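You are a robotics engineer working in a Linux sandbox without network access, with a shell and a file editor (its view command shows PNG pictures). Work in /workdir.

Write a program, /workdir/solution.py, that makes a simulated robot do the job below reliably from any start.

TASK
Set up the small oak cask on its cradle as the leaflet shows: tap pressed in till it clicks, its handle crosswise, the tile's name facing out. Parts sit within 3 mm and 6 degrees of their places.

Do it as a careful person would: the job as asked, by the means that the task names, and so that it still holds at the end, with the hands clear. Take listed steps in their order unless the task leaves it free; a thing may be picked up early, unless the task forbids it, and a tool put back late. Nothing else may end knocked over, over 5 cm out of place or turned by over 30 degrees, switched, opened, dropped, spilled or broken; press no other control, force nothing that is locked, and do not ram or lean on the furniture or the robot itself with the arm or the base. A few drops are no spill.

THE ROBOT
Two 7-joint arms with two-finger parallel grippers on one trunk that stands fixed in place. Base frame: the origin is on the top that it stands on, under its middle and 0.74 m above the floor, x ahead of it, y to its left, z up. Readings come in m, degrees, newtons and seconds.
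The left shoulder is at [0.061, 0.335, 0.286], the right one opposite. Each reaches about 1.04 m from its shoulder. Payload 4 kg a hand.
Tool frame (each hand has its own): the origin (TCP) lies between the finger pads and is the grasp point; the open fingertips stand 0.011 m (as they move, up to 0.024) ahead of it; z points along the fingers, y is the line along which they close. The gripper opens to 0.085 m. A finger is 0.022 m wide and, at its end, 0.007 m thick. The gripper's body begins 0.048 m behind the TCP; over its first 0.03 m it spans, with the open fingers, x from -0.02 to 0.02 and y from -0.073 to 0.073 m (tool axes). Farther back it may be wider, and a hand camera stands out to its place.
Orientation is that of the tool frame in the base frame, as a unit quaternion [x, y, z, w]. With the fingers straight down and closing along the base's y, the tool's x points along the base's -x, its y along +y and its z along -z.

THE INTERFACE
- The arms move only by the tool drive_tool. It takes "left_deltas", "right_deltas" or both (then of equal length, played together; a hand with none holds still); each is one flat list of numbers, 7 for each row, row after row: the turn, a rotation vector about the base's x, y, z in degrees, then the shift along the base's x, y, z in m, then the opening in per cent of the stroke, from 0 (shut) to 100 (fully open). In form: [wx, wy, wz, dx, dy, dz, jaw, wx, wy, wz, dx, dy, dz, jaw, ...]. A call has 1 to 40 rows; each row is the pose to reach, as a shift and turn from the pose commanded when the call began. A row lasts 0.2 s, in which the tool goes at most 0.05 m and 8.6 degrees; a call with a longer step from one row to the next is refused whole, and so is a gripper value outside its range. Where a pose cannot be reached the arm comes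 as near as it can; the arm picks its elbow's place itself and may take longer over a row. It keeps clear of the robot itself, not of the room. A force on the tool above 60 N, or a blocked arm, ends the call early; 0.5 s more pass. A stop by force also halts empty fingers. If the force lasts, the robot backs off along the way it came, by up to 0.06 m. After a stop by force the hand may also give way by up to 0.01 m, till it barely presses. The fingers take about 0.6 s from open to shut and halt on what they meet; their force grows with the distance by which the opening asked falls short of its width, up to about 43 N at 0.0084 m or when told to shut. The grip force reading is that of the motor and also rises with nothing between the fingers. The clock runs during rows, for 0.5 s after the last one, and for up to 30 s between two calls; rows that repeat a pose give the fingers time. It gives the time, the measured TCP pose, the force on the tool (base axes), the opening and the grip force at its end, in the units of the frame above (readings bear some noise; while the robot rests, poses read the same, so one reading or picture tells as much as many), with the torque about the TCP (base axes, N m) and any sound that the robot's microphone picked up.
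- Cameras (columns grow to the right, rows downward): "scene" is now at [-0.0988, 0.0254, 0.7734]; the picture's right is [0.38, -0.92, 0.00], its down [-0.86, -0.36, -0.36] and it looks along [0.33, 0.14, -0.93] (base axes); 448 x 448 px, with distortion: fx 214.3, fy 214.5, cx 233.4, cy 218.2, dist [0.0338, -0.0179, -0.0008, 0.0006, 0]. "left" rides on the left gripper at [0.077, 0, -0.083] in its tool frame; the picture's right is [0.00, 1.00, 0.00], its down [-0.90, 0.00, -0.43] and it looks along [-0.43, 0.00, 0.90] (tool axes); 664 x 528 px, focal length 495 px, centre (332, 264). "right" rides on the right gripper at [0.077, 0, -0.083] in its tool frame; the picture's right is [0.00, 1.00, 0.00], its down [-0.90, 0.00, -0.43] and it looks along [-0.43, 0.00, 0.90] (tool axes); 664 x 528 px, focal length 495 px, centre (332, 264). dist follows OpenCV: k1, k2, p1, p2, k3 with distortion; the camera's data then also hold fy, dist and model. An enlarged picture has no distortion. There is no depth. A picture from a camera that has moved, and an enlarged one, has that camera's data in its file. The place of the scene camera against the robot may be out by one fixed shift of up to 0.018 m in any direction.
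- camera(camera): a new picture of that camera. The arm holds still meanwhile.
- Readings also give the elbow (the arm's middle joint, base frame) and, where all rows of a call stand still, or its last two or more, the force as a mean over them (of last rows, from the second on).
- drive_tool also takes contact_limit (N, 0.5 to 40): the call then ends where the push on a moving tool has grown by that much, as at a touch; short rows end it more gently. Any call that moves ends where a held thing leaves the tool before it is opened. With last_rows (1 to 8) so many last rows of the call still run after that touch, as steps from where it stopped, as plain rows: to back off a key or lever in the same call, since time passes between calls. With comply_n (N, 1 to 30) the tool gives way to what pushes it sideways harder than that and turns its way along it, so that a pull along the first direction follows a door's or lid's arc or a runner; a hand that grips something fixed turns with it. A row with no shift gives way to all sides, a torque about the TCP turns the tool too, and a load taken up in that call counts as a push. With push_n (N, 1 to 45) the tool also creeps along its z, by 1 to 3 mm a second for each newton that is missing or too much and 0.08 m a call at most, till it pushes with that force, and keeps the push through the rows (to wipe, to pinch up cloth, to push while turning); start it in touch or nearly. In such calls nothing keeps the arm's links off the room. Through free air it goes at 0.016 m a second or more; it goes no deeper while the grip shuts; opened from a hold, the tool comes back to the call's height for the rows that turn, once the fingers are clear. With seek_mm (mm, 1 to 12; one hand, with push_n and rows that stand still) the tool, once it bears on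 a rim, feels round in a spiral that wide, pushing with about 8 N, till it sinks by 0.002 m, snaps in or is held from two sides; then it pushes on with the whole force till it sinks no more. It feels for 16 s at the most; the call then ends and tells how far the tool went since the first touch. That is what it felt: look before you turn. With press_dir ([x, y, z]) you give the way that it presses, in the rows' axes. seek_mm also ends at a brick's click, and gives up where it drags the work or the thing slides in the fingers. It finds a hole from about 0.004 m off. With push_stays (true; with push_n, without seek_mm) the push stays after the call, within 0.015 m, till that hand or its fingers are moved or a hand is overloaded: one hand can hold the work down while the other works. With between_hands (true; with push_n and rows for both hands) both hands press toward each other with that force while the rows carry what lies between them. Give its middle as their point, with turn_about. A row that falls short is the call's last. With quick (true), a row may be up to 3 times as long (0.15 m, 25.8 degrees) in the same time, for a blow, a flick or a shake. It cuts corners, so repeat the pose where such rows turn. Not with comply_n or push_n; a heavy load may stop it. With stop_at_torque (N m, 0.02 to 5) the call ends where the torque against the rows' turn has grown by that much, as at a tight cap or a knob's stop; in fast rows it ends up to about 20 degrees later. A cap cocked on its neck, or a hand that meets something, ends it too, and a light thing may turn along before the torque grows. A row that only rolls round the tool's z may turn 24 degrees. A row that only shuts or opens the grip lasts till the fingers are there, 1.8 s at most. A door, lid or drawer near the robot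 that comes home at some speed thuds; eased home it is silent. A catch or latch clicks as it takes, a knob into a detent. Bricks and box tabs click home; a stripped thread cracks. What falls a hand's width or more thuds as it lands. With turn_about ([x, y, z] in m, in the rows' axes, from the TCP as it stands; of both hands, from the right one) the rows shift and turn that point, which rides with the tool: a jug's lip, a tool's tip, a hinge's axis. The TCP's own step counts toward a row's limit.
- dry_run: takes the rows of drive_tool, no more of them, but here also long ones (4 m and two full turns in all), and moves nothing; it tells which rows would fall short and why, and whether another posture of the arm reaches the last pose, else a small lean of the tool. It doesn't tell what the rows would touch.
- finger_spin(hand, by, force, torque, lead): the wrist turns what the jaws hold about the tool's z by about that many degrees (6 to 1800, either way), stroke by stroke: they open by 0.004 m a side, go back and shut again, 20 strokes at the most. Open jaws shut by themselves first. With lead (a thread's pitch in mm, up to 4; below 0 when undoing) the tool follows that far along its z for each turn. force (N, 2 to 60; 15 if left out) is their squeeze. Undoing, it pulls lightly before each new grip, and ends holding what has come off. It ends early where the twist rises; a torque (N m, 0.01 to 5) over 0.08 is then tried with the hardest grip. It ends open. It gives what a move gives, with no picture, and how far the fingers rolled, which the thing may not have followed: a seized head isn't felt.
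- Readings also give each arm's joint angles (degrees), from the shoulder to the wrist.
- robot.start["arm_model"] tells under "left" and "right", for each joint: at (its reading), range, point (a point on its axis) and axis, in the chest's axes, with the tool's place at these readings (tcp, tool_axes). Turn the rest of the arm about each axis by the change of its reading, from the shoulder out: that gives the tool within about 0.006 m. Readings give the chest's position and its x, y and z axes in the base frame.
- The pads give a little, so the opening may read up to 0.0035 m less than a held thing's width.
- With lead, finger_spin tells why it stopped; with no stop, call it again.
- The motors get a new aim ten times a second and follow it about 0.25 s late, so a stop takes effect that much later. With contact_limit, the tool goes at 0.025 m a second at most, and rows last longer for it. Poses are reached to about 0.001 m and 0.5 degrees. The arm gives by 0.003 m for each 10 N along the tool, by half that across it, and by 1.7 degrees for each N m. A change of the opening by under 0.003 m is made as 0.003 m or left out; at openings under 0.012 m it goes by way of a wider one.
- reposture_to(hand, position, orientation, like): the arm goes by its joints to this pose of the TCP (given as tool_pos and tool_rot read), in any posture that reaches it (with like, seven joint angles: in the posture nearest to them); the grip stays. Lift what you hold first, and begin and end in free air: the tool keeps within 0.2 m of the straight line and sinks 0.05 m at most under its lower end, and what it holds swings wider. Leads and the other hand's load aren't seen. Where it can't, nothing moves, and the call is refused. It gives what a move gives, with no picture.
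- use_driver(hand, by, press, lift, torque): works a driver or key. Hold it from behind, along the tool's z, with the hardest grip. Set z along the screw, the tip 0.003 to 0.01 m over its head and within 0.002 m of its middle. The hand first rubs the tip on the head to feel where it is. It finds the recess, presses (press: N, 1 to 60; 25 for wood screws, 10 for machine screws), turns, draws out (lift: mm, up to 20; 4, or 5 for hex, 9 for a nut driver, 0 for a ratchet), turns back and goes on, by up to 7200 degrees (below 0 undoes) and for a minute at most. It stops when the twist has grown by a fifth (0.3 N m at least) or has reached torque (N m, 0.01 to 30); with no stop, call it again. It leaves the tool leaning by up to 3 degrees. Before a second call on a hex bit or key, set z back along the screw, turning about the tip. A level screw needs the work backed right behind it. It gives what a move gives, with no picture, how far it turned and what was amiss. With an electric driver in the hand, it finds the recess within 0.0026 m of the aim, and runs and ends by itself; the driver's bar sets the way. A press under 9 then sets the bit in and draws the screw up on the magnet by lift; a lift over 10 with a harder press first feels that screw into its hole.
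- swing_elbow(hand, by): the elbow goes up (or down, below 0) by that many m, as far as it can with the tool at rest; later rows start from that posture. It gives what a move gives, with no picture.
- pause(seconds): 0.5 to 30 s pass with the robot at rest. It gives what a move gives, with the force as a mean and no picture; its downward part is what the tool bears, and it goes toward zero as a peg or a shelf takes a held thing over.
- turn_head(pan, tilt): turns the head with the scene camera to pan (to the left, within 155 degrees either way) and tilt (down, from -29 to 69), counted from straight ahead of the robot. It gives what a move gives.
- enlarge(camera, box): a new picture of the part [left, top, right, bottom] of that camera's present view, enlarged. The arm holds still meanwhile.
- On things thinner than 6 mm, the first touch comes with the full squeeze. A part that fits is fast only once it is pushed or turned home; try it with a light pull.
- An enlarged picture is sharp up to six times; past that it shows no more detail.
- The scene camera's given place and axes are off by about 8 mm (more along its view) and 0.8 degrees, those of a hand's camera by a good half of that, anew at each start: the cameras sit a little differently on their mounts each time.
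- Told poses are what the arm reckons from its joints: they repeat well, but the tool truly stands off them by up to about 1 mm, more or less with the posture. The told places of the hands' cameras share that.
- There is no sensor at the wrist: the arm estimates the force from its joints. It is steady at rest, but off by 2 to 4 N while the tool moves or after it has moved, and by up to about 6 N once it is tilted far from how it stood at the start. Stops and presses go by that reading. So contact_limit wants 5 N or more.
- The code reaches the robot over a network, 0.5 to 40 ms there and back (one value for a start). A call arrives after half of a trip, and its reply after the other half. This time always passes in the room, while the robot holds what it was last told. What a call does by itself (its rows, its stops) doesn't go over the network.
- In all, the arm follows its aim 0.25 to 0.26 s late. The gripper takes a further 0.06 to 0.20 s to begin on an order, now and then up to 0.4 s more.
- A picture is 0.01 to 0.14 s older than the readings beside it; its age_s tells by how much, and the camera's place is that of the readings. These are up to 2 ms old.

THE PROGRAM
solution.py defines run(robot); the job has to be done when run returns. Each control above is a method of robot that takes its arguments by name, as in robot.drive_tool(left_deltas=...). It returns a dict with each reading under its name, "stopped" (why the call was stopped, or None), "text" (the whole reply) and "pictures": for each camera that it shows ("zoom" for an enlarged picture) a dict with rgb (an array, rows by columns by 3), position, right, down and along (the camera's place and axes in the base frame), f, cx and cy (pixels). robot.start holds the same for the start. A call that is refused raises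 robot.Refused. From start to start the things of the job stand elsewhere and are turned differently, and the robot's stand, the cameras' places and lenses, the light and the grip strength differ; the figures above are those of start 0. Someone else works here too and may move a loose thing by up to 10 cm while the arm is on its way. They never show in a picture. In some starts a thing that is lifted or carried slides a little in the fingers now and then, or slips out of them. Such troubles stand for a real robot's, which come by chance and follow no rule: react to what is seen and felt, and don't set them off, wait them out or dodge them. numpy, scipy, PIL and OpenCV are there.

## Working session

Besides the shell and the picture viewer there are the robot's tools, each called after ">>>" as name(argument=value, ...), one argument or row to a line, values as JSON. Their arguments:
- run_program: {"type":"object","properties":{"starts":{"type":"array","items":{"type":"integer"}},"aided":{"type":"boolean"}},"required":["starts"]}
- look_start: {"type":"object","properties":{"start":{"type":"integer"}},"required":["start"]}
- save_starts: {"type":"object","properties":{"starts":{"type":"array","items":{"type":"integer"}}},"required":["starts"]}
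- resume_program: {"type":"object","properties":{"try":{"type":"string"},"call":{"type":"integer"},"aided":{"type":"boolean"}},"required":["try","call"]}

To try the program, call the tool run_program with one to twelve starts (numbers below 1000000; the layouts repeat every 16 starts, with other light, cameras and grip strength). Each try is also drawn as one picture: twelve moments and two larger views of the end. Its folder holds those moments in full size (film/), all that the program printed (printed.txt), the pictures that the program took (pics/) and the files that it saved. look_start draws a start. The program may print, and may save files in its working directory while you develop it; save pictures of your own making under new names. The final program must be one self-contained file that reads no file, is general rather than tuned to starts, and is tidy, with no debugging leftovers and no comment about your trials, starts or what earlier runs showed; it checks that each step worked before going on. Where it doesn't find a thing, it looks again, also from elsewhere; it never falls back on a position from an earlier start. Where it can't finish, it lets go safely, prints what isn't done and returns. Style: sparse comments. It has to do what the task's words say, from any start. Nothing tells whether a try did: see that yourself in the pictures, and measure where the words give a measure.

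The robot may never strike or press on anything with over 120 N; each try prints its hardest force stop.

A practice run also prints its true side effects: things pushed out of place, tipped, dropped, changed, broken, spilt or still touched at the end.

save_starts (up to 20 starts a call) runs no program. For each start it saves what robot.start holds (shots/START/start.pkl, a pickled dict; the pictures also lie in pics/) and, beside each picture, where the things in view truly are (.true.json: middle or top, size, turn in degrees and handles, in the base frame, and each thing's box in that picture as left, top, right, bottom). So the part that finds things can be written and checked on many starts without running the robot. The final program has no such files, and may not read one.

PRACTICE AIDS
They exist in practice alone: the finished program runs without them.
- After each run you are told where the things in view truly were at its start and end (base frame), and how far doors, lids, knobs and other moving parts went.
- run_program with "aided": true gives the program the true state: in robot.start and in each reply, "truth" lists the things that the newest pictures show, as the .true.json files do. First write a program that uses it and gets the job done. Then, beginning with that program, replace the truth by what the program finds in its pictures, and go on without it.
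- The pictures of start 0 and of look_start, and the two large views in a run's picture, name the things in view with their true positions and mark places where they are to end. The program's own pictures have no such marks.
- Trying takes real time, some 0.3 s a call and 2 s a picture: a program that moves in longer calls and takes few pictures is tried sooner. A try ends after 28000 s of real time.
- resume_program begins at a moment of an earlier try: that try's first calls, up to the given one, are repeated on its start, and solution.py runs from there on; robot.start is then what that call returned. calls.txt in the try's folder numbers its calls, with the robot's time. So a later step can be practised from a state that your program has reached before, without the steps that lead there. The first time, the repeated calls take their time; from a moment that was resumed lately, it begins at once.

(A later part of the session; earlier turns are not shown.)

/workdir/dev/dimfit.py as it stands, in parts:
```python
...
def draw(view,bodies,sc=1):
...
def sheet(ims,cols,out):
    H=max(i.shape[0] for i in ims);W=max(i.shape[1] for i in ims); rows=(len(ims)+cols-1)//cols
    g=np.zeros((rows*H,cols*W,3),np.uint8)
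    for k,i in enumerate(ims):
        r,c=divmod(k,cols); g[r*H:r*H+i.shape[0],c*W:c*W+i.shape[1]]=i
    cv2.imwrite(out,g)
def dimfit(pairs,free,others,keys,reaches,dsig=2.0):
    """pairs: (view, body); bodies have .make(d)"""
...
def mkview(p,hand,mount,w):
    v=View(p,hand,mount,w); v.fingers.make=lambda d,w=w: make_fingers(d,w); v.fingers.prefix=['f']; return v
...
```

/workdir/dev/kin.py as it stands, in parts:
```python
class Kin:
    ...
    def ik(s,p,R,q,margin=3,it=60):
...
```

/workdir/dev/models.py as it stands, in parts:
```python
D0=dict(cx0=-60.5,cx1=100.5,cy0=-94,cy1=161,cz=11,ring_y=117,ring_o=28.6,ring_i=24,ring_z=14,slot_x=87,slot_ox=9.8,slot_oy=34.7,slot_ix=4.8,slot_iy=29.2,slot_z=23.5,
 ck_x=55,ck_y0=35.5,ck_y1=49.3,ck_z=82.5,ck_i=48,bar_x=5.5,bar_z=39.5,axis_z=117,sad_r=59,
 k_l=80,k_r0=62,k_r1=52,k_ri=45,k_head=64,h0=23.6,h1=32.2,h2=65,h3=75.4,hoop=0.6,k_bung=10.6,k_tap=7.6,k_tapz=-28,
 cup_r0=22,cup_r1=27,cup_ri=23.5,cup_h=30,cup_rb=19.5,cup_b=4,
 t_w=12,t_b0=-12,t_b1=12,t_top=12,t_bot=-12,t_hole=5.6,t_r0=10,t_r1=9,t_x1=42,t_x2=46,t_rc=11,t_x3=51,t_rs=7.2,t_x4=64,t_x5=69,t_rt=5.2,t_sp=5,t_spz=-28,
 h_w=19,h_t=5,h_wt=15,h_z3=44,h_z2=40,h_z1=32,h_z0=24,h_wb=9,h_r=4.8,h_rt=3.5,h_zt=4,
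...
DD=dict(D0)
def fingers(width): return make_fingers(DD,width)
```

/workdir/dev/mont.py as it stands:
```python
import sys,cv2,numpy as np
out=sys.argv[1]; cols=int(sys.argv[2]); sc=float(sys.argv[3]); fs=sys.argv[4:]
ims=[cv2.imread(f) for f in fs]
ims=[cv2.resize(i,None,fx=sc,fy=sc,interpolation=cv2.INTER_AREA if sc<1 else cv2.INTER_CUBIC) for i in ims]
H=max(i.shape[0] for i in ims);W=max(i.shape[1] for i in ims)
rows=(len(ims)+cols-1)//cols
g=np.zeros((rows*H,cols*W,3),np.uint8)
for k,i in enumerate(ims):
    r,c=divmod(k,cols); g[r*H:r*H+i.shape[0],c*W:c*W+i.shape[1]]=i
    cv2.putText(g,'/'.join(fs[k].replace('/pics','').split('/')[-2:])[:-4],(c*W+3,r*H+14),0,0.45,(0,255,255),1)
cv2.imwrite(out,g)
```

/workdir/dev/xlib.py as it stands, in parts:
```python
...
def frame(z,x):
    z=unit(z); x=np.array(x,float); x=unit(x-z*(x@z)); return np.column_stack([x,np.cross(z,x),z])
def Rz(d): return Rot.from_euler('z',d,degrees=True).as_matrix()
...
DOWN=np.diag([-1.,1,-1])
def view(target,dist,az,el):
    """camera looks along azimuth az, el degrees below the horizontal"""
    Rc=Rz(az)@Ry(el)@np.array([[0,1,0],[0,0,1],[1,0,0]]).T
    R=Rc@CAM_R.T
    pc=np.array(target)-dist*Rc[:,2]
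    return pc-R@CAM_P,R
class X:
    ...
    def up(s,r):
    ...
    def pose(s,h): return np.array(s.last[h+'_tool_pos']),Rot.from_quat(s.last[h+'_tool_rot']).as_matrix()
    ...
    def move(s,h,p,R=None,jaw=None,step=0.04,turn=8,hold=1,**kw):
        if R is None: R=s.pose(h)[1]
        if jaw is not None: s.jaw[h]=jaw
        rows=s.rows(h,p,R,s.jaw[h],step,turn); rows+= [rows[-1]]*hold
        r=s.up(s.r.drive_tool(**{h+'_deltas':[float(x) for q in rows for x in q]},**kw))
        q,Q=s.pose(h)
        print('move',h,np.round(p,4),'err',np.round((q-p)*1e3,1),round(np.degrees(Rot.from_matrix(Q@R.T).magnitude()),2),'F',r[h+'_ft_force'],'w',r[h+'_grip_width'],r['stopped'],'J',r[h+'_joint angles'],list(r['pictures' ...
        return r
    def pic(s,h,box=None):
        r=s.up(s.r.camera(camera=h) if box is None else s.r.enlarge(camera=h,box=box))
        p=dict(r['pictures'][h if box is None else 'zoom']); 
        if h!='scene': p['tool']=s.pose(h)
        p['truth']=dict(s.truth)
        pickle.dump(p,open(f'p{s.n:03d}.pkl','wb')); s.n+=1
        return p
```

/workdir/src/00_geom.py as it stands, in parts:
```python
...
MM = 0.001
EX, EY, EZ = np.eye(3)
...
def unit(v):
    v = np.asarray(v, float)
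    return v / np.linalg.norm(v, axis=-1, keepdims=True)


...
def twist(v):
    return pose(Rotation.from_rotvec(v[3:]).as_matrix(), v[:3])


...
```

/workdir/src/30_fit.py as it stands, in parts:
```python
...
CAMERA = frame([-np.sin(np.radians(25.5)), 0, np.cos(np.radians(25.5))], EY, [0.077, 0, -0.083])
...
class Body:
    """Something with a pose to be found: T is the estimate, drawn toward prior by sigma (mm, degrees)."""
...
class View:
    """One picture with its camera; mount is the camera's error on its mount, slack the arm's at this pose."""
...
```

View /workdir/dev/m.png

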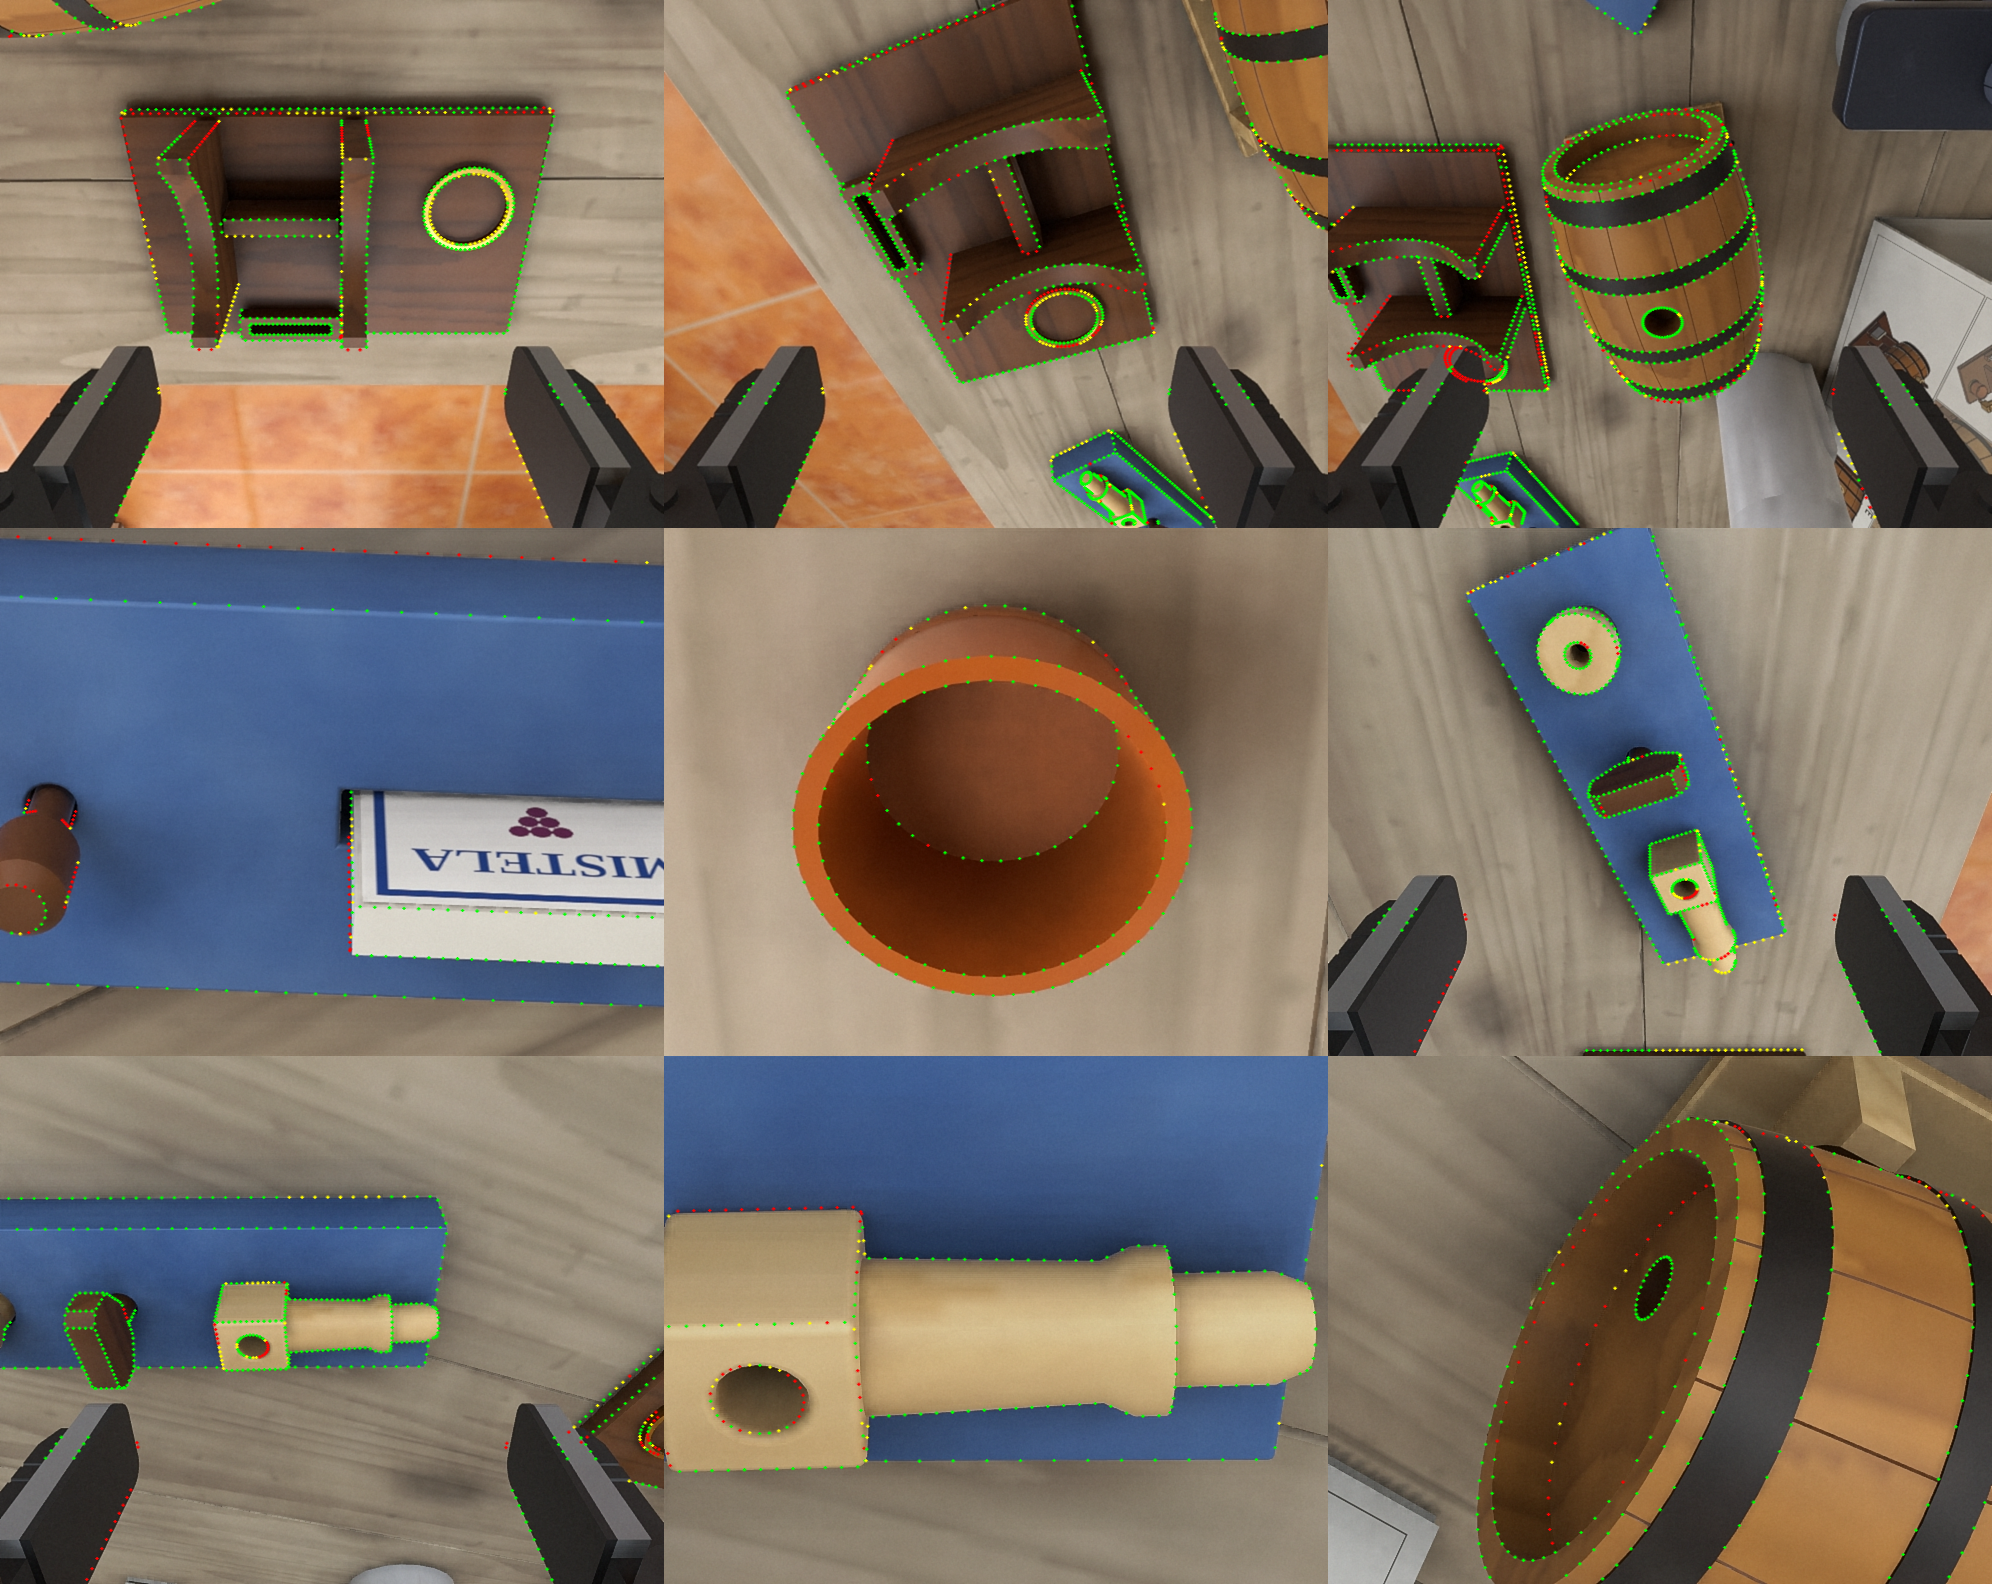

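```bash
cd /workdir; cp dev/dims1.json dev/dims.json; cat > dev/t5.py <<'E'
exec(open('dev/dimfit.py').read())
def show(mv,pts,x=0.011):
    C=CAMERA@twist(np.r_[np.array(mv[:3])*MM,np.radians(mv[3:])])
    for u,v in pts:
        d=C[:3,:3]@[(u-331.5)/494.7,(v-263.5)/494.7,1]; print((u,v),(C[:3,3]+d*(x-C[0,3])/d[0])*1e3)
m=[1.92,2.82,4.97,-0.3,0.11,-0.11]
s=lambda u,v:((u-945)/2.7,300+v/2.7)
show(m,[s(1035,448),s(1117,448),s(1142,448),s(1250,132),s(1312,130),s(1350,128)])
show(m,[s(1378,300),s(1222,610)],-0.011)
show([0.79,0.55,-2.01,-0.3,-0.37,-0.05],[(590,484),(622,484)])
E
python3 dev/t5.py
cat > dev/e3.py <<'E'
def run(robot):
    x=X(robot); T=x.truth; k=Kin(robot.start,'right')
    c=np.array(T['small oak cask']['centre']); a=Rz(T['small oak cask']['yaw']-180)@[0,1,0]
    x.move('left',*view(c+[0,-0.04,0.05],0.42,-160,35))
    z=Rz(20)@a; R=frame(z,np.cross(z,[0,0,1]))
    tip=c-0.069*a+[0,0,0.049]; p=tip-0.024*z
    pre=p-0.05*z+[0,0,0.1]
    q=k.ik(pre,R,[20,70,-5,125,-75,90,110]); print(q)
    r=x.up(robot.reposture_to(hand='right',position=pre.tolist(),orientation=Rot.from_matrix(R).as_quat().tolist(),like=q.tolist())); print(r['text'])
    x.move('right',p-0.04*z,R,jaw=30,hold=3); x.pic('right'); x.pic('left')
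    x.move('right',p,R,step=0.005,contact_limit=6); x.pic('right')
    print(x.up(robot.pause(seconds=1))['text'])
    r=x.move('right',p,R,jaw=0,hold=5); print(r['text']); x.pic('right'); x.pic('left')
    for dz in (0.003,0.006,0.01,0.02):
        r=x.move('right',p+[0,0,dz],R,step=0.003,hold=3); print(r['right_torque'],r['right_finger_force']); x.pic('left'); print(T['small oak cask'])
    x.pic('right')
    print(x.up(robot.pause(seconds=5))['text']); x.pic('left'); print(T['small oak cask'])
    x.move('right',p,R,step=0.003); x.move('right',p,R,jaw=30,hold=4); x.move('right',p-0.04*z,R)
E
cat dev/xlib.py dev/kin.py dev/e3.py > solution.py
```

```text
(33.33333333333333, 465.9259259259259) [ 11.   -43.77 -24.69]
(63.7037037037037, 465.9259259259259) [ 11.   -39.1  -24.68]
(72.96296296296296, 465.9259259259259) [ 11.   -37.68 -24.68]
(112.96296296296296, 348.8888888888889) [ 11.   -43.62   5.81]
(135.92592592592592, 348.14814814814815) [ 11.   -38.91   6.09]
(150.0, 347.4074074074074) [ 11.   -36.05   6.36]
(160.37037037037035, 411.1111111111111) [-11.   -38.68  11.39]
(102.59259259259258, 525.9259259259259) [-11.   -39.99 -18.67]
(590, 484) [ 11.    41.71 -28.83]
(622, 484) [ 11.    46.83 -28.8 ]
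```

>>> run_program(
  starts=[1],
  aided=true,
)

```text
start 1: the program ran to its end; ended at 33 s after 25 calls; force stops 0; side effects: none; picture: runs/006_start1/film.png
truly, at the start (base frame, m): cask cradle middle [0.356, 0.202, 0.042], turned 90.0 degrees; name tile middle [0.147, -0.108, 0.034], turned 58.0 degrees; drip cup middle [0.377, -0.094, 0.015], turned 62.0 degrees; small oak cask middle [0.159, 0.125, 0.074], turned -167.0 degrees; tap handle middle [0.324, 0.578, 0.032], turned 110.0 degrees; cask bung middle [0.305, 0.629, 0.031], turned 110.0 degrees; vent peg middle [0.187, -0.045, 0.033], turned 58.0 degrees; wooden tap middle [0.352, 0.5, 0.028], turned -160.0 degrees; tap holder middle [0.33, 0.559, 0.012], turned 110.0 degrees; cask chock middle [0.159, 0.125, 0.02], turned 103.0 degrees; tile holder middle [0.163, -0.083, 0.012], turned 58.0 degrees
truly, at the end (base frame, m): cask cradle middle [0.356, 0.202, 0.042], turned 90.0 degrees; drip cup middle [0.377, -0.094, 0.015], turned 62.0 degrees; small oak cask middle [0.159, 0.124, 0.075], turned -166.0 degrees; tap handle middle [0.324, 0.578, 0.032], turned 110.0 degrees; cask bung middle [0.305, 0.629, 0.031], turned 110.0 degrees; vent peg middle [0.187, -0.045, 0.033], turned 58.0 degrees; wooden tap middle [0.352, 0.5, 0.028], turned -160.0 degrees; tile holder middle [0.163, -0.083, 0.012], turned 58.0 degrees; cask chock middle [0.156, 0.137, 0.02], turned 104.0 degrees
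[]
[0.26, -0.46, -0.27] 57.1
{'name': 'small oak cask', 'centre': [0.159, 0.126, 0.075], 'size': [0.124, 0.124, 0.16], 'yaw': -166.0, 'tilt': 92, 'foot_top_z': [0.01, 0.14]}
move right [0.1876 0.0376 0.129 ] err [ 0.  -0.3 -0.5] 0.19 F [-2.8, 0.7, -2.9] w 0.0095 None J [17.2, 69.7, -3.1, 125.1, -76.6, 83.5, 103.6] []
[0.05, -0.51, -0.38] 56.9
{'name': 'small oak cask', 'centre': [0.16, 0.123, 0.076], 'size': [0.124, 0.124, 0.16], 'yaw': -166.0, 'tilt': 94, 'foot_top_z': [0.008, 0.144]}
move right [0.1876 0.0376 0.133 ] err [ 0.1 -0.  -0.1] 0.14 F [-1.8, 0.9, -3.7] w 0.0095 None J [17.2, 68.9, -3.2, 125.5, -76.6, 83.5, 103.2] []
[0.07, -0.48, -0.4] 56.5
{'name': 'small oak cask', 'centre': [0.161, 0.122, 0.078], 'size': [0.124, 0.124, 0.16], 'yaw': -166.0, 'tilt': 97, 'foot_top_z': [0.006, 0.149]}
move right [0.1876 0.0376 0.143 ] err [ 0.2 -0.   0. ] 0.62 F [-1.9, 1.2, -5.3] w 0.0095 None J [17.2, 66.9, -3.3, 126.4, -76.7, 83.3, 102.1] []
[-0.18, -0.56, -0.34] 56.7
{'name': 'small oak cask', 'centre': [0.162, 0.116, 0.081], 'size': [0.124, 0.124, 0.16], 'yaw': -166.0, 'tilt': 102, 'foot_top_z': [0.003, 0.16]}
time: 28.3
left_tool_pos: [0.3809, 0.1659, 0.3303]
left_tool_rot: [0.952, 0.168, -0.251, 0.045]
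left_ft_force: [-0.6, -2.1, 0.3]
left_mean force: [-0.61, -2.06, 0.31]
left_torque: [0.27, -0.07, 0.07]
left_grip_width: 0.0851
left_finger_force: 0.0
left_joint angles: [-3.5, 26.5, -27.0, 78.3, -8.3, 99.7, -43.1]
left_elbow: [0.2451, 0.347, 0.6639]
right_tool_pos: [0.1878, 0.0377, 0.1431]
right_tool_rot: [0.682, 0.2, -0.201, -0.675]
right_ft_force: [-2.1, 1.0, -5.3]
right_mean force: [-1.97, 1.11, -5.37]
right_torque: [-0.13, -0.54, -0.4]
right_grip_width: 0.0095
right_finger_force: 57.0
right_joint angles: [17.2, 67.0, -3.3, 126.4, -76.7, 83.4, 102.1]
right_elbow: [0.431, -0.221, 0.4509]
chest position: [0.0, -0.0, 0.286]
chest axes: [[1.0, 0.0, 0.0], [0.0, 1.0, 0.0], [0.0, 0.0, 1.0]]
{'name': 'small oak cask', 'centre': [0.162, 0.117, 0.081], 'size': [0.124, 0.124, 0.16], 'yaw': -166.0, 'tilt': 102, 'foot_top_z': [0.003, 0.16]}
move right [0.1876 0.0376 0.123 ] err [-0.2 -0.4  3.7] 1.16 F [-3.7, -0.4, 8.2] w 0.0091 None J [16.9, 70.8, -3.7, 124.0, -75.7, 83.9, 103.4] []
move right [0.1876 0.0376 0.123 ] err [ 0.3  0.2 -3.3] 0.26 F [-1.5, 1.2, 0.2] w 0.0255 None J [17.0, 71.1, -3.4, 124.4, -76.7, 83.0, 104.1] []
move right [0.2094 0.0041 0.123 ] err [ 0.  -0.1  0.4] 0.39 F [-2.7, 1.5, -0.7] w 0.0255 None J [13.2, 69.8, 0.3, 123.0, -70.7, 85.8, 102.2] []
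```

```bash
cd /workdir; grep -E "^move|mean|torque" runs/006_start1/printed.txt | head -12; python3 dev/mont.py dev/m.png 3 0.9 $(ls runs/006_start1/pics/*.png | sed -n '4,8p;12p')
```

```text
move left [0.3809 0.1658 0.3306] err [-0.1  0.  -0.2] 0.21 F [-1.0, -1.7, -0.6] w 0.0851 None J [-3.6, 26.5, -27.0, 78.3, -8.3, 99.6, -43.1] []
left_torque: [0.27, -0.08, 0.07]
right_torque: [0.22, -0.51, -0.42]
move right [0.2094 0.0041 0.123 ] err [-0.3  0.5 -0.2] 0.23 F [-2.7, 0.4, 0.8] w 0.0255 None J [13.5, 69.9, 0.5, 122.8, -70.7, 86.1, 102.2] []
move right [0.1876 0.0376 0.123 ] err [ 0.5 -0.4  0.5] 0.17 F [-1.9, 0.3, 0.2] w 0.0255 None J [17.4, 70.4, -3.0, 124.5, -76.4, 83.5, 103.8] []
left_mean force: [-0.59, -2.08, 0.27]
left_torque: [0.27, -0.06, 0.07]
right_mean force: [-1.49, 0.46, 0.25]
right_torque: [-0.01, -0.57, -0.19]
move right [0.1876 0.0376 0.123 ] err [-0.3 -0.2  0.4] 0.51 F [-1.7, -1.4, 2.5] w 0.0099 None J [17.2, 71.0, -3.2, 124.4, -76.3, 83.8, 104.1] []
left_mean force: [-0.58, -2.08, 0.26]
left_torque: [0.28, -0.07, 0.07]
```

View /workdir/dev/m.png

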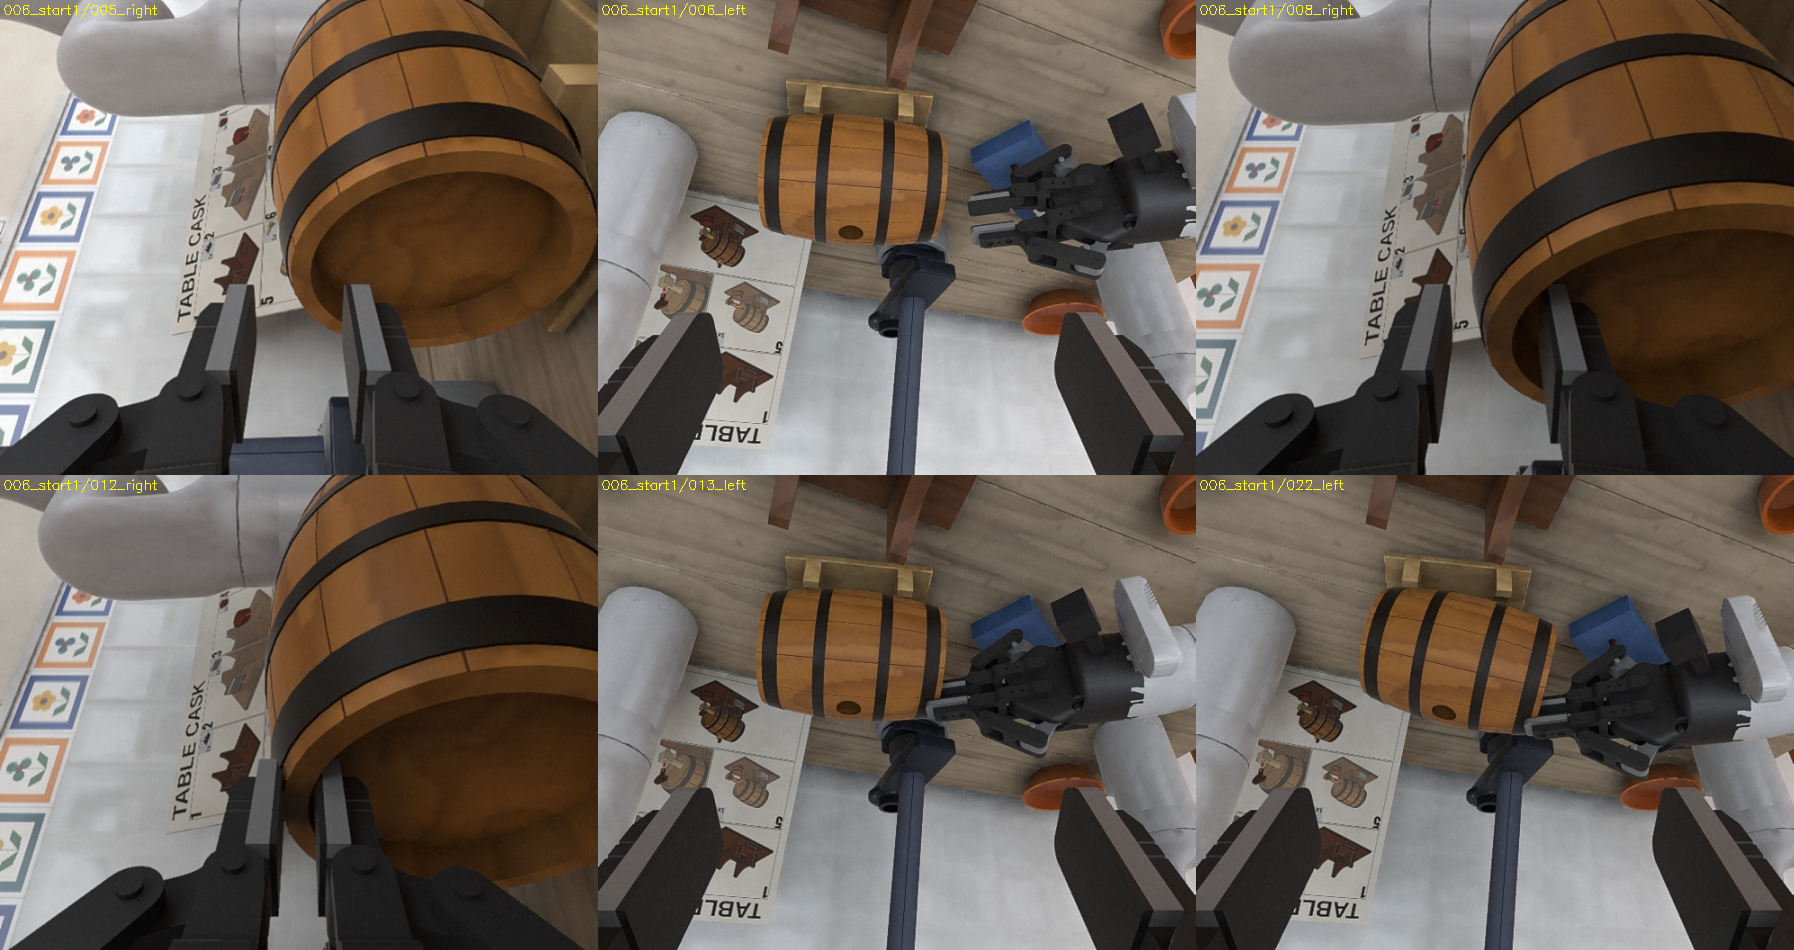

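```bash
cd /workdir; cat > dev/e4.py <<'E'
def run(robot):
    x=X(robot); T=x.truth; k=Kin(robot.start,'right')
    c=np.array(T['small oak cask']['centre']); a=Rz(T['small oak cask']['yaw']-180)@[0,1,0]
    def st():
        x.pic('left'); t=T['small oak cask']; print('   cask',t['centre'],t['yaw'],t['tilt'],'chock',T['cask chock']['centre'],T['cask chock']['yaw'],x.last['right_torque'],x.last['right_finger_force'])
    x.move('left',*view(c+[0,-0.04,0.05],0.42,-160,35))
    z=Rz(15)@a; R=frame(z,np.cross(z,[0,0,1]))
    tip=c-0.069*a+[0,0,0.049]; p=tip-0.024*z
    pre=p-0.05*z+[0,0,0.1]
    q=k.ik(pre,R,[20,70,-5,125,-75,90,110]); print(q)
    r=x.up(robot.reposture_to(hand='right',position=pre.tolist(),orientation=Rot.from_matrix(R).as_quat().tolist(),like=q.tolist()))
    x.move('right',p-0.04*z,R,jaw=22,hold=3)
    x.move('right',p+0.01*a,R,step=0.002,contact_limit=5); st()
    p=x.pose('right')[0]-0.0005*a
    r=x.move('right',p,R,jaw=0,hold=5); st()
    for dz in (0.02,0.03,0.04,0.05,0.06,0.08):
        r=x.move('right',p+[0,0,dz],R,step=0.003,hold=3); st()
    x.pic('right')
    x.up(robot.pause(seconds=5)); st()
E
cat dev/xlib.py dev/kin.py dev/e4.py > solution.py
```

```text
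(no output)
```

>>> run_program(
  starts=[1],
  aided=true,
)

```text
start 1: the program ran to its end; ended at 37 s after 22 calls; force stops 0; side effects: wc cask is still touched; picture: runs/007_start1/film.png
truly, at the start (base frame, m): cask cradle middle [0.356, 0.202, 0.042], turned 90.0 degrees; name tile middle [0.147, -0.108, 0.034], turned 58.0 degrees; drip cup middle [0.377, -0.094, 0.015], turned 62.0 degrees; small oak cask middle [0.159, 0.125, 0.074], turned -167.0 degrees; tap handle middle [0.324, 0.578, 0.032], turned 110.0 degrees; cask bung middle [0.305, 0.629, 0.031], turned 110.0 degrees; vent peg middle [0.187, -0.045, 0.033], turned 58.0 degrees; wooden tap middle [0.352, 0.5, 0.028], turned -160.0 degrees; tap holder middle [0.33, 0.559, 0.012], turned 110.0 degrees; cask chock middle [0.159, 0.125, 0.02], turned 103.0 degrees; tile holder middle [0.163, -0.083, 0.012], turned 58.0 degrees
truly, at the end (base frame, m): cask cradle middle [0.356, 0.202, 0.042], turned 90.0 degrees; name tile middle [0.147, -0.108, 0.034], turned 58.0 degrees; drip cup middle [0.377, -0.094, 0.015], turned 62.0 degrees; small oak cask middle [0.16, 0.124, 0.142], turned -166.0 degrees; tap handle middle [0.324, 0.578, 0.032], turned 110.0 degrees; cask bung middle [0.305, 0.629, 0.031], turned 110.0 degrees; vent peg middle [0.187, -0.045, 0.033], turned 58.0 degrees; wooden tap middle [0.352, 0.5, 0.028], turned -160.0 degrees; cask chock middle [0.156, 0.133, 0.02], turned 103.0 degrees; tile holder middle [0.163, -0.083, 0.012], turned 58.0 degrees; cask leaflet middle [-0.098, 0.347, 0.133], turned 89.0 degrees
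move left [0.3809 0.1658 0.3306] err [-0.1  0.5 -0.2] 0.23 F [-1.8, -1.4, -1.0] w 0.0851 None J [-3.7, 26.6, -27.2, 78.3, -8.2, 99.7, -43.0] []
[ 11.78058837  53.72890673   3.31321634 133.84405668 -71.63887223
  90.1731789   97.97815061]
move right [0.2046 0.0013 0.123 ] err [-0.4 -0.4 -0.4] 0.08 F [-2.3, 1.5, 0.2] w 0.0186 None J [11.1, 71.6, 0.1, 127.9, -74.0, 84.6, 108.7] []
move right [0.1835 0.0463 0.123 ] err [ 0.6 -0.   0.1] 0.15 F [-1.8, -1.1, 0.2] w 0.0186 None J [17.1, 72.2, -4.3, 128.9, -82.5, 82.9, 110.2] []
   cask [0.155, 0.134, 0.074] -167.0 90 chock [0.155, 0.133, 0.02] 103.0 [0.05, -0.52, -0.46] 0.0
move right [0.1842 0.0458 0.1231] err [-0.2  0.3  0.1] 0.34 F [-2.8, -0.1, 1.4] w 0.0095 None J [17.0, 72.5, -4.3, 128.7, -82.3, 83.1, 110.3] []
   cask [0.156, 0.135, 0.075] -166.0 91 chock [0.156, 0.133, 0.02] 103.0 [0.2, -0.53, -0.34] 56.7
move right [0.1842 0.0458 0.1431] err [-0.3  0.2 -0.9] 0.84 F [-2.7, 0.7, -4.6] w 0.0095 None J [17.1, 68.2, -4.3, 130.7, -82.6, 82.5, 108.1] []
   cask [0.159, 0.125, 0.081] -166.0 102 chock [0.156, 0.133, 0.02] 103.0 [-0.13, -0.42, -0.52] 56.5
move right [0.1842 0.0458 0.1531] err [-0.2 -0.8  0.7] 0.48 F [-2.0, 1.4, -5.1] w 0.0095 None J [16.6, 67.3, -4.8, 131.1, -82.0, 83.2, 107.6] []
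   cask [0.159, 0.124, 0.093] -166.0 102 chock [0.156, 0.133, 0.02] 103.0 [-0.34, -0.66, -0.4] 56.4
move right [0.1842 0.0458 0.1631] err [ 0.5  0.2 -0.4] 0.39 F [-3.0, 0.5, -6.4] w 0.0095 None J [16.6, 65.6, -5.0, 132.2, -82.6, 83.1, 106.8] []
   cask [0.16, 0.125, 0.101] -166.0 102 chock [0.156, 0.133, 0.02] 103.0 [-0.21, -0.65, -0.52] 56.3
move right [0.1842 0.0458 0.1731] err [0.2 0.2 0.2] 0.24 F [-1.8, 1.7, -5.2] w 0.0095 None J [16.6, 63.4, -5.1, 132.6, -82.3, 83.0, 105.2] []
   cask [0.159, 0.125, 0.112] -166.0 102 chock [0.156, 0.133, 0.02] 103.0 [-0.35, -0.65, -0.39] 56.6
move right [0.1842 0.0458 0.1831] err [-0.3  0.6 -0.4] 0.29 F [-1.3, 0.2, -5.0] w 0.0095 None J [17.0, 62.0, -4.6, 133.7, -82.8, 83.9, 105.0] []
   cask [0.16, 0.125, 0.121] -166.0 102 chock [0.156, 0.133, 0.02] 103.0 [-0.26, -0.63, -0.35] 56.6
move right [0.1842 0.0458 0.2031] err [ 0.3 -0.6  0.6] 0.2 F [-2.5, 0.0, -5.4] w 0.0095 None J [16.7, 57.8, -4.9, 134.5, -82.3, 84.0, 101.6] []
   cask [0.16, 0.124, 0.142] -166.0 103 chock [0.156, 0.133, 0.02] 103.0 [-0.31, -0.56, -0.56] 56.3
   cask [0.16, 0.124, 0.142] -166.0 103 chock [0.156, 0.133, 0.02] 103.0 [-0.3, -0.55, -0.57] 56.8
```

```bash
cd /workdir; cat > dev/t6.py <<'E'
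exec(open('dev/dimfit.py').read())
def L(r,n,m=None):
    p=pickle.load(open(f'runs/{r}/p{n:03d}.pkl','rb')); mo=Body(None,np.eye(4) if m is None else twist(np.r_[np.array(m[:3])*MM,np.radians(m[3:])]))
    return View(p,'x',mo,0.085),p
def tri(*obs):
    A=np.zeros((3,3));b=np.zeros(3)
    for v,x,y in obs:
        C=v.camera; d=unit(C[:3,:3]@[(x-v.centre[0])/v.f,(y-v.centre[1])/v.f,1]); M=np.eye(3)-np.outer(d,d); A+=M; b+=M@C[:3,3]
    return np.linalg.solve(A,b)*1e3
def onp(v,x,y,o,n):
    C=v.camera; d=C[:3,:3]@[(x-v.centre[0])/v.f,(y-v.centre[1])/v.f,1]; return (C[:3,3]+d*((np.array(o)-C[:3,3])@n)/(d@n))*1e3
mr=[1.92,2.82,4.97,-0.3,0.11,-0.11]; ml=[0.79,0.55,-2.01,-0.3,-0.37,-0.05]
a,_=L('004_start1',3,mr); b,_=L('004_start1',4,mr); c,_=L('005_start7',0)
print(tri((a,481,96),(b,1170-664,652-528)))
for z in (0.115,0.125): print(z,onp(a,481,96,[0,0,z],EZ),onp(a,476,10,[0,0,z],EZ),onp(c,403/1.3,283/1.3,[0,0,z],EZ),onp(c,366/1.3,362/1.3,[0,0,z],EZ),onp(c,20/1.3,290/1.3,[0,0,z],EZ))
print('thick',onp(c,366/1.3,383/1.3,[0,-0.03,0],EY),onp(c,366/1.3,362/1.3,[0,-0.03,0],EY),'base',onp(c,290/1.3,516/1.3,[0,0,0],EZ),onp(c,300/1.3,458/1.3,[0.02,-0.04,0],EY))
g,_=L('005_start7',3)
for nm,u,v in [('tipL',259,1095),('tipR',299,1098),('linkL',254,935),('linkR',329,935),('baseL',227,880),('baseR',372,880),('box',403,848),('box',397,938),('cam',110,865),('cam',128,905),('vis',146,835),('vis',170,740),('wr',237,720),('wr',390,720)]:
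    w=onp(g,(u)/1.3,(v-582)/1.3,[0,0.03,0],EY)-[380,30,150]; print(nm,-w[0],-w[2])
E
python3 dev/t6.py; python3 dev/mont.py dev/m.png 2 1.3 $(ls runs/007_start1/pics/*.png | tail -2)
```

```text
[70.63 30.72 95.79]
0.115 [ 75.66  36.34 115.  ] [ 78.9   -9.86 115.  ] [ 93.7   2.1 115. ] [ 94.19 -45.73 115.  ] [-81.99 -28.07 115.  ]
0.125 [ 78.66  39.33 125.  ] [ 81.78  -5.18 125.  ] [ 98.68  -6.42 125.  ] [ 99.16 -53.41 125.  ] [-73.89 -36.06 125.  ]
thick [ 80.89 -30.    78.82] [ 83.99 -30.    94.51] base [ 36.1  -55.33   0.  ] [ 40.84 -40.    26.93]
tipL 6.771491157131663 88.15599718113529
tipR -17.144007453952838 86.69920708746301
linkL 17.181347814113792 -43.7143400885158
linkR -22.506803713062595 -49.24035096913849
baseL 33.389612050697 -81.16611053880581
baseR -40.5453108384221 -90.62267547307698
box -53.28292935667406 -113.53208707711781
box -57.98629499746721 -51.988052818078245
cam 95.25853663204077 -83.7757166471257
cam 85.82875035226078 -56.50361868657845
vis 76.19622036586884 -106.49442510014171
vis 64.69072811753523 -167.26485437498906
wr 32.98239233262359 -182.06408034103322
wr -37.7147479270148 -189.07168756491637
```

View /workdir/dev/m.png

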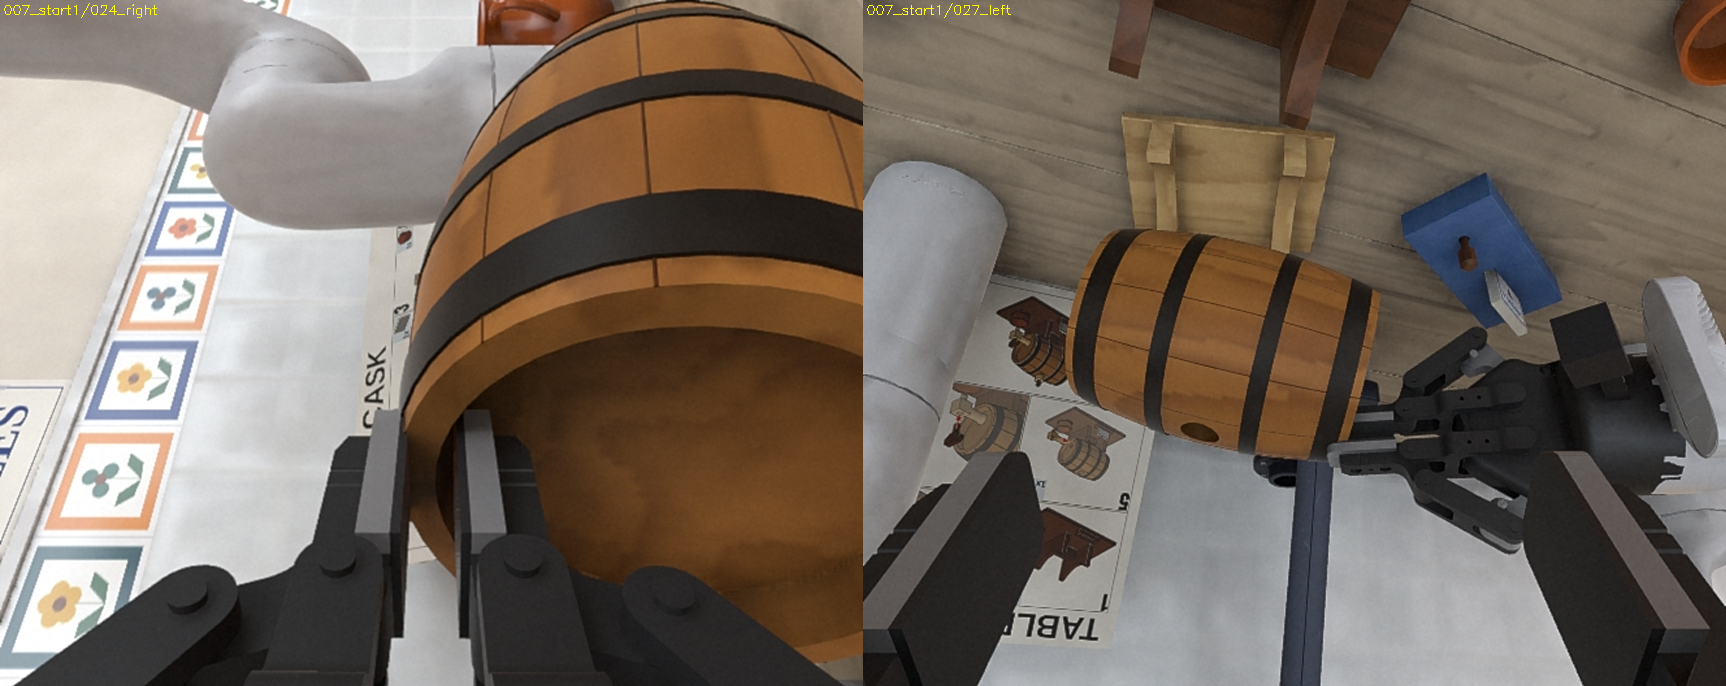

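```bash
cd /workdir; cat > dev/t7.py <<'E'
exec(open('dev/dimfit.py').read())
for k in D0:
    if k.startswith('f_'): DD[k]=D0[k]
ims=[]
for n,m in ((8,[1.92,2.82,4.97,-0.3,0.11,-0.11]),(8,[0]*6),(12,[0.79,0.55,-2.01,-0.3,-0.37,-0.05])):
    p=pickle.load(open(f'runs/004_start1/p{n:03d}.pkl','rb')); mo=Body(None,twist(np.r_[np.array(m[:3])*MM,np.radians(m[3:])]))
    v=mkview(p,'x',mo,0.0851); v.fingers.shape.hides=lambda e,P:np.zeros(len(P),bool)
    v.rgb=(255*(v.rgb/255.)**0.6).astype('uint8')
    ims.append(draw(v,[v.fingers],2)[640:])
sheet(ims,1,'dev/m.png')
E
python3 dev/t7.py
```

```text
(no output)
```

View /workdir/dev/m.png

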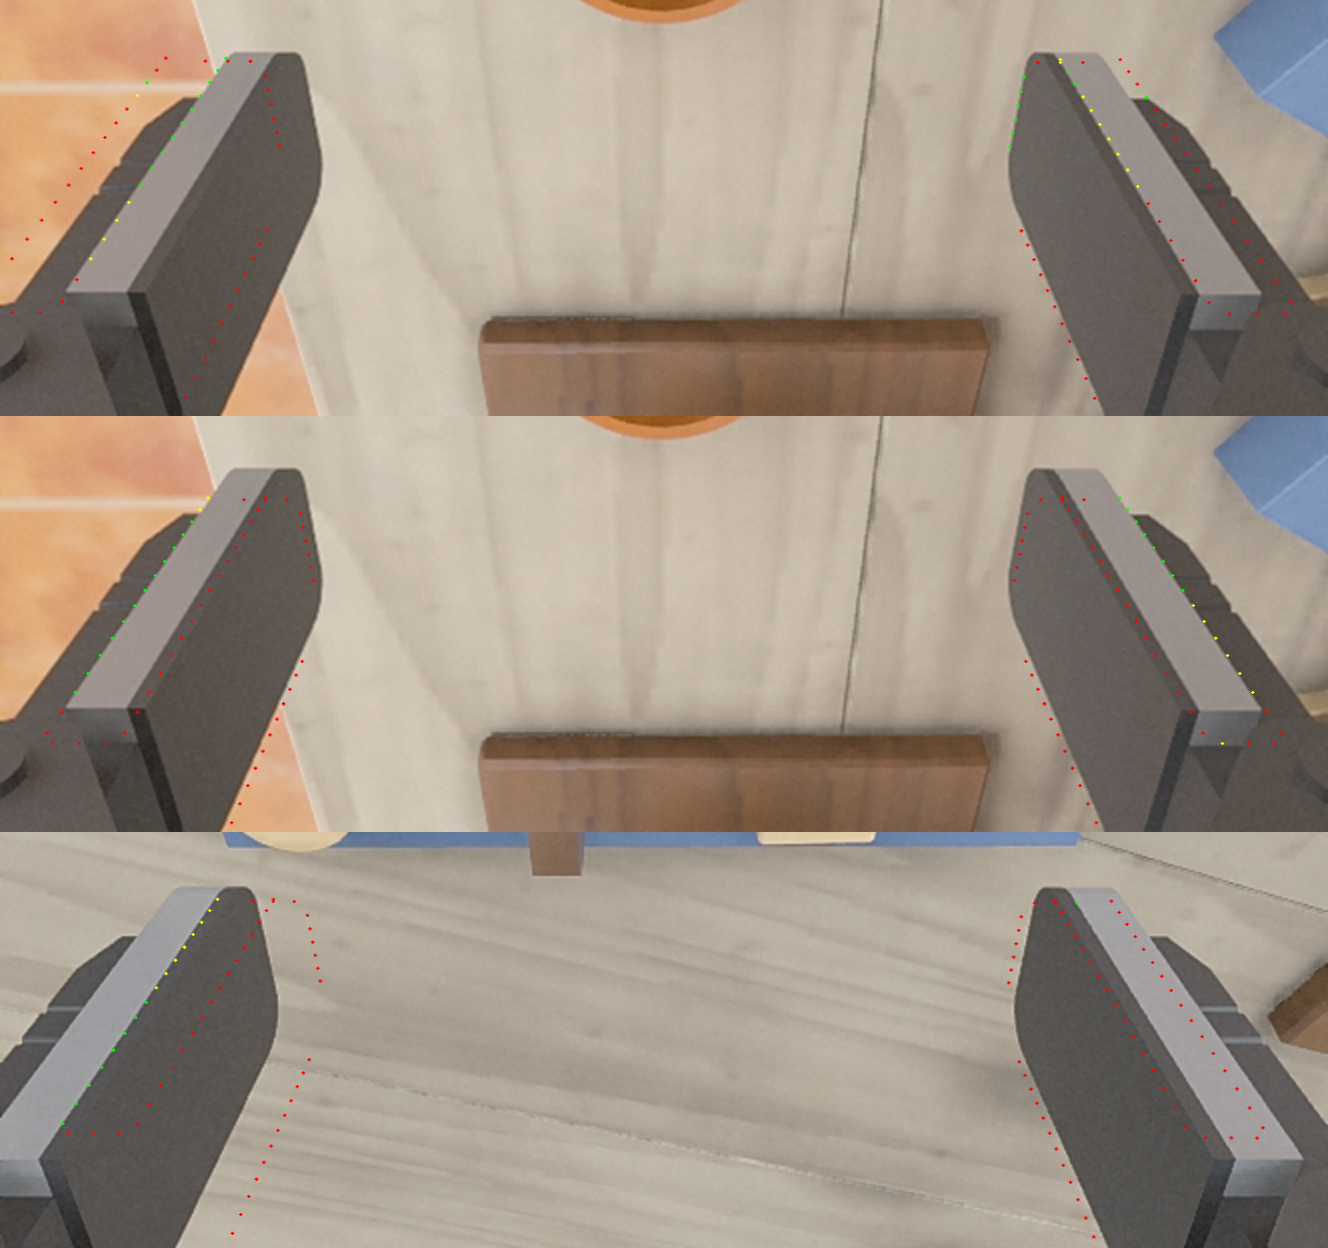

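```bash
cd /workdir; cat > dev/e5.py <<'E'
def run(robot):
    x=X(robot); T=x.truth
    c=np.array(T['tap holder']['centre'])
    for d,az,el,off in [(0.45,-30,88,0),(0.3,-30,70,0),(0.2,-30,65,0),(0.2,-100,65,0),(0.3,-110,88,0),(0.42,-170,80,0),(0.2,-170,65,0),(0.28,-170,45,0),(0.3,-230,70,0.1),(0.3,-230,70,-0.1)]:
        x.move('left',*view(c+Rz(az)@[0,off,0],d,az,el)); x.pic('left')
    x.move('left',[0.35,0.6,0.25],Rz(-160)@DOWN)
    for j in (70,45,20,0):
        x.move('left',x.pose('left')[0],jaw=j,hold=4); x.pic('left')
    c=np.array(T['cask cradle']['centre']); c[2]=0.02
    x.move('right',[0.3,0.0,0.3],Rz(-60)@DOWN)
    for d,az,el,off in [(0.45,-60,88,0),(0.3,-60,70,0),(0.3,-130,70,0),(0.42,-180,88,0),(0.25,-180,65,0),(0.3,-240,65,0.1),(0.3,-240,65,-0.1)]:
        x.move('right',*view(c+Rz(az)@[0,off,0],d,az,el)); x.pic('right')
    c=np.array(T['tile holder']['centre'])
    for d,az,el,off in [(0.3,-240,85,0),(0.18,-240,65,0),(0.18,-170,65,0),(0.4,-170,80,0)]:
        x.move('right',*view(c+Rz(az)@[0,off,0],d,az,el)); x.pic('right')
E
sed -i "s/if h!='scene': p\['tool'\]=s.pose(h)/if h!='scene': p['tool']=s.pose(h); p['hand']=h; p['width']=s.last[h+'_grip_width']/" dev/xlib.py
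cat dev/xlib.py dev/kin.py dev/e5.py > solution.py
```

```text
(no output)
```

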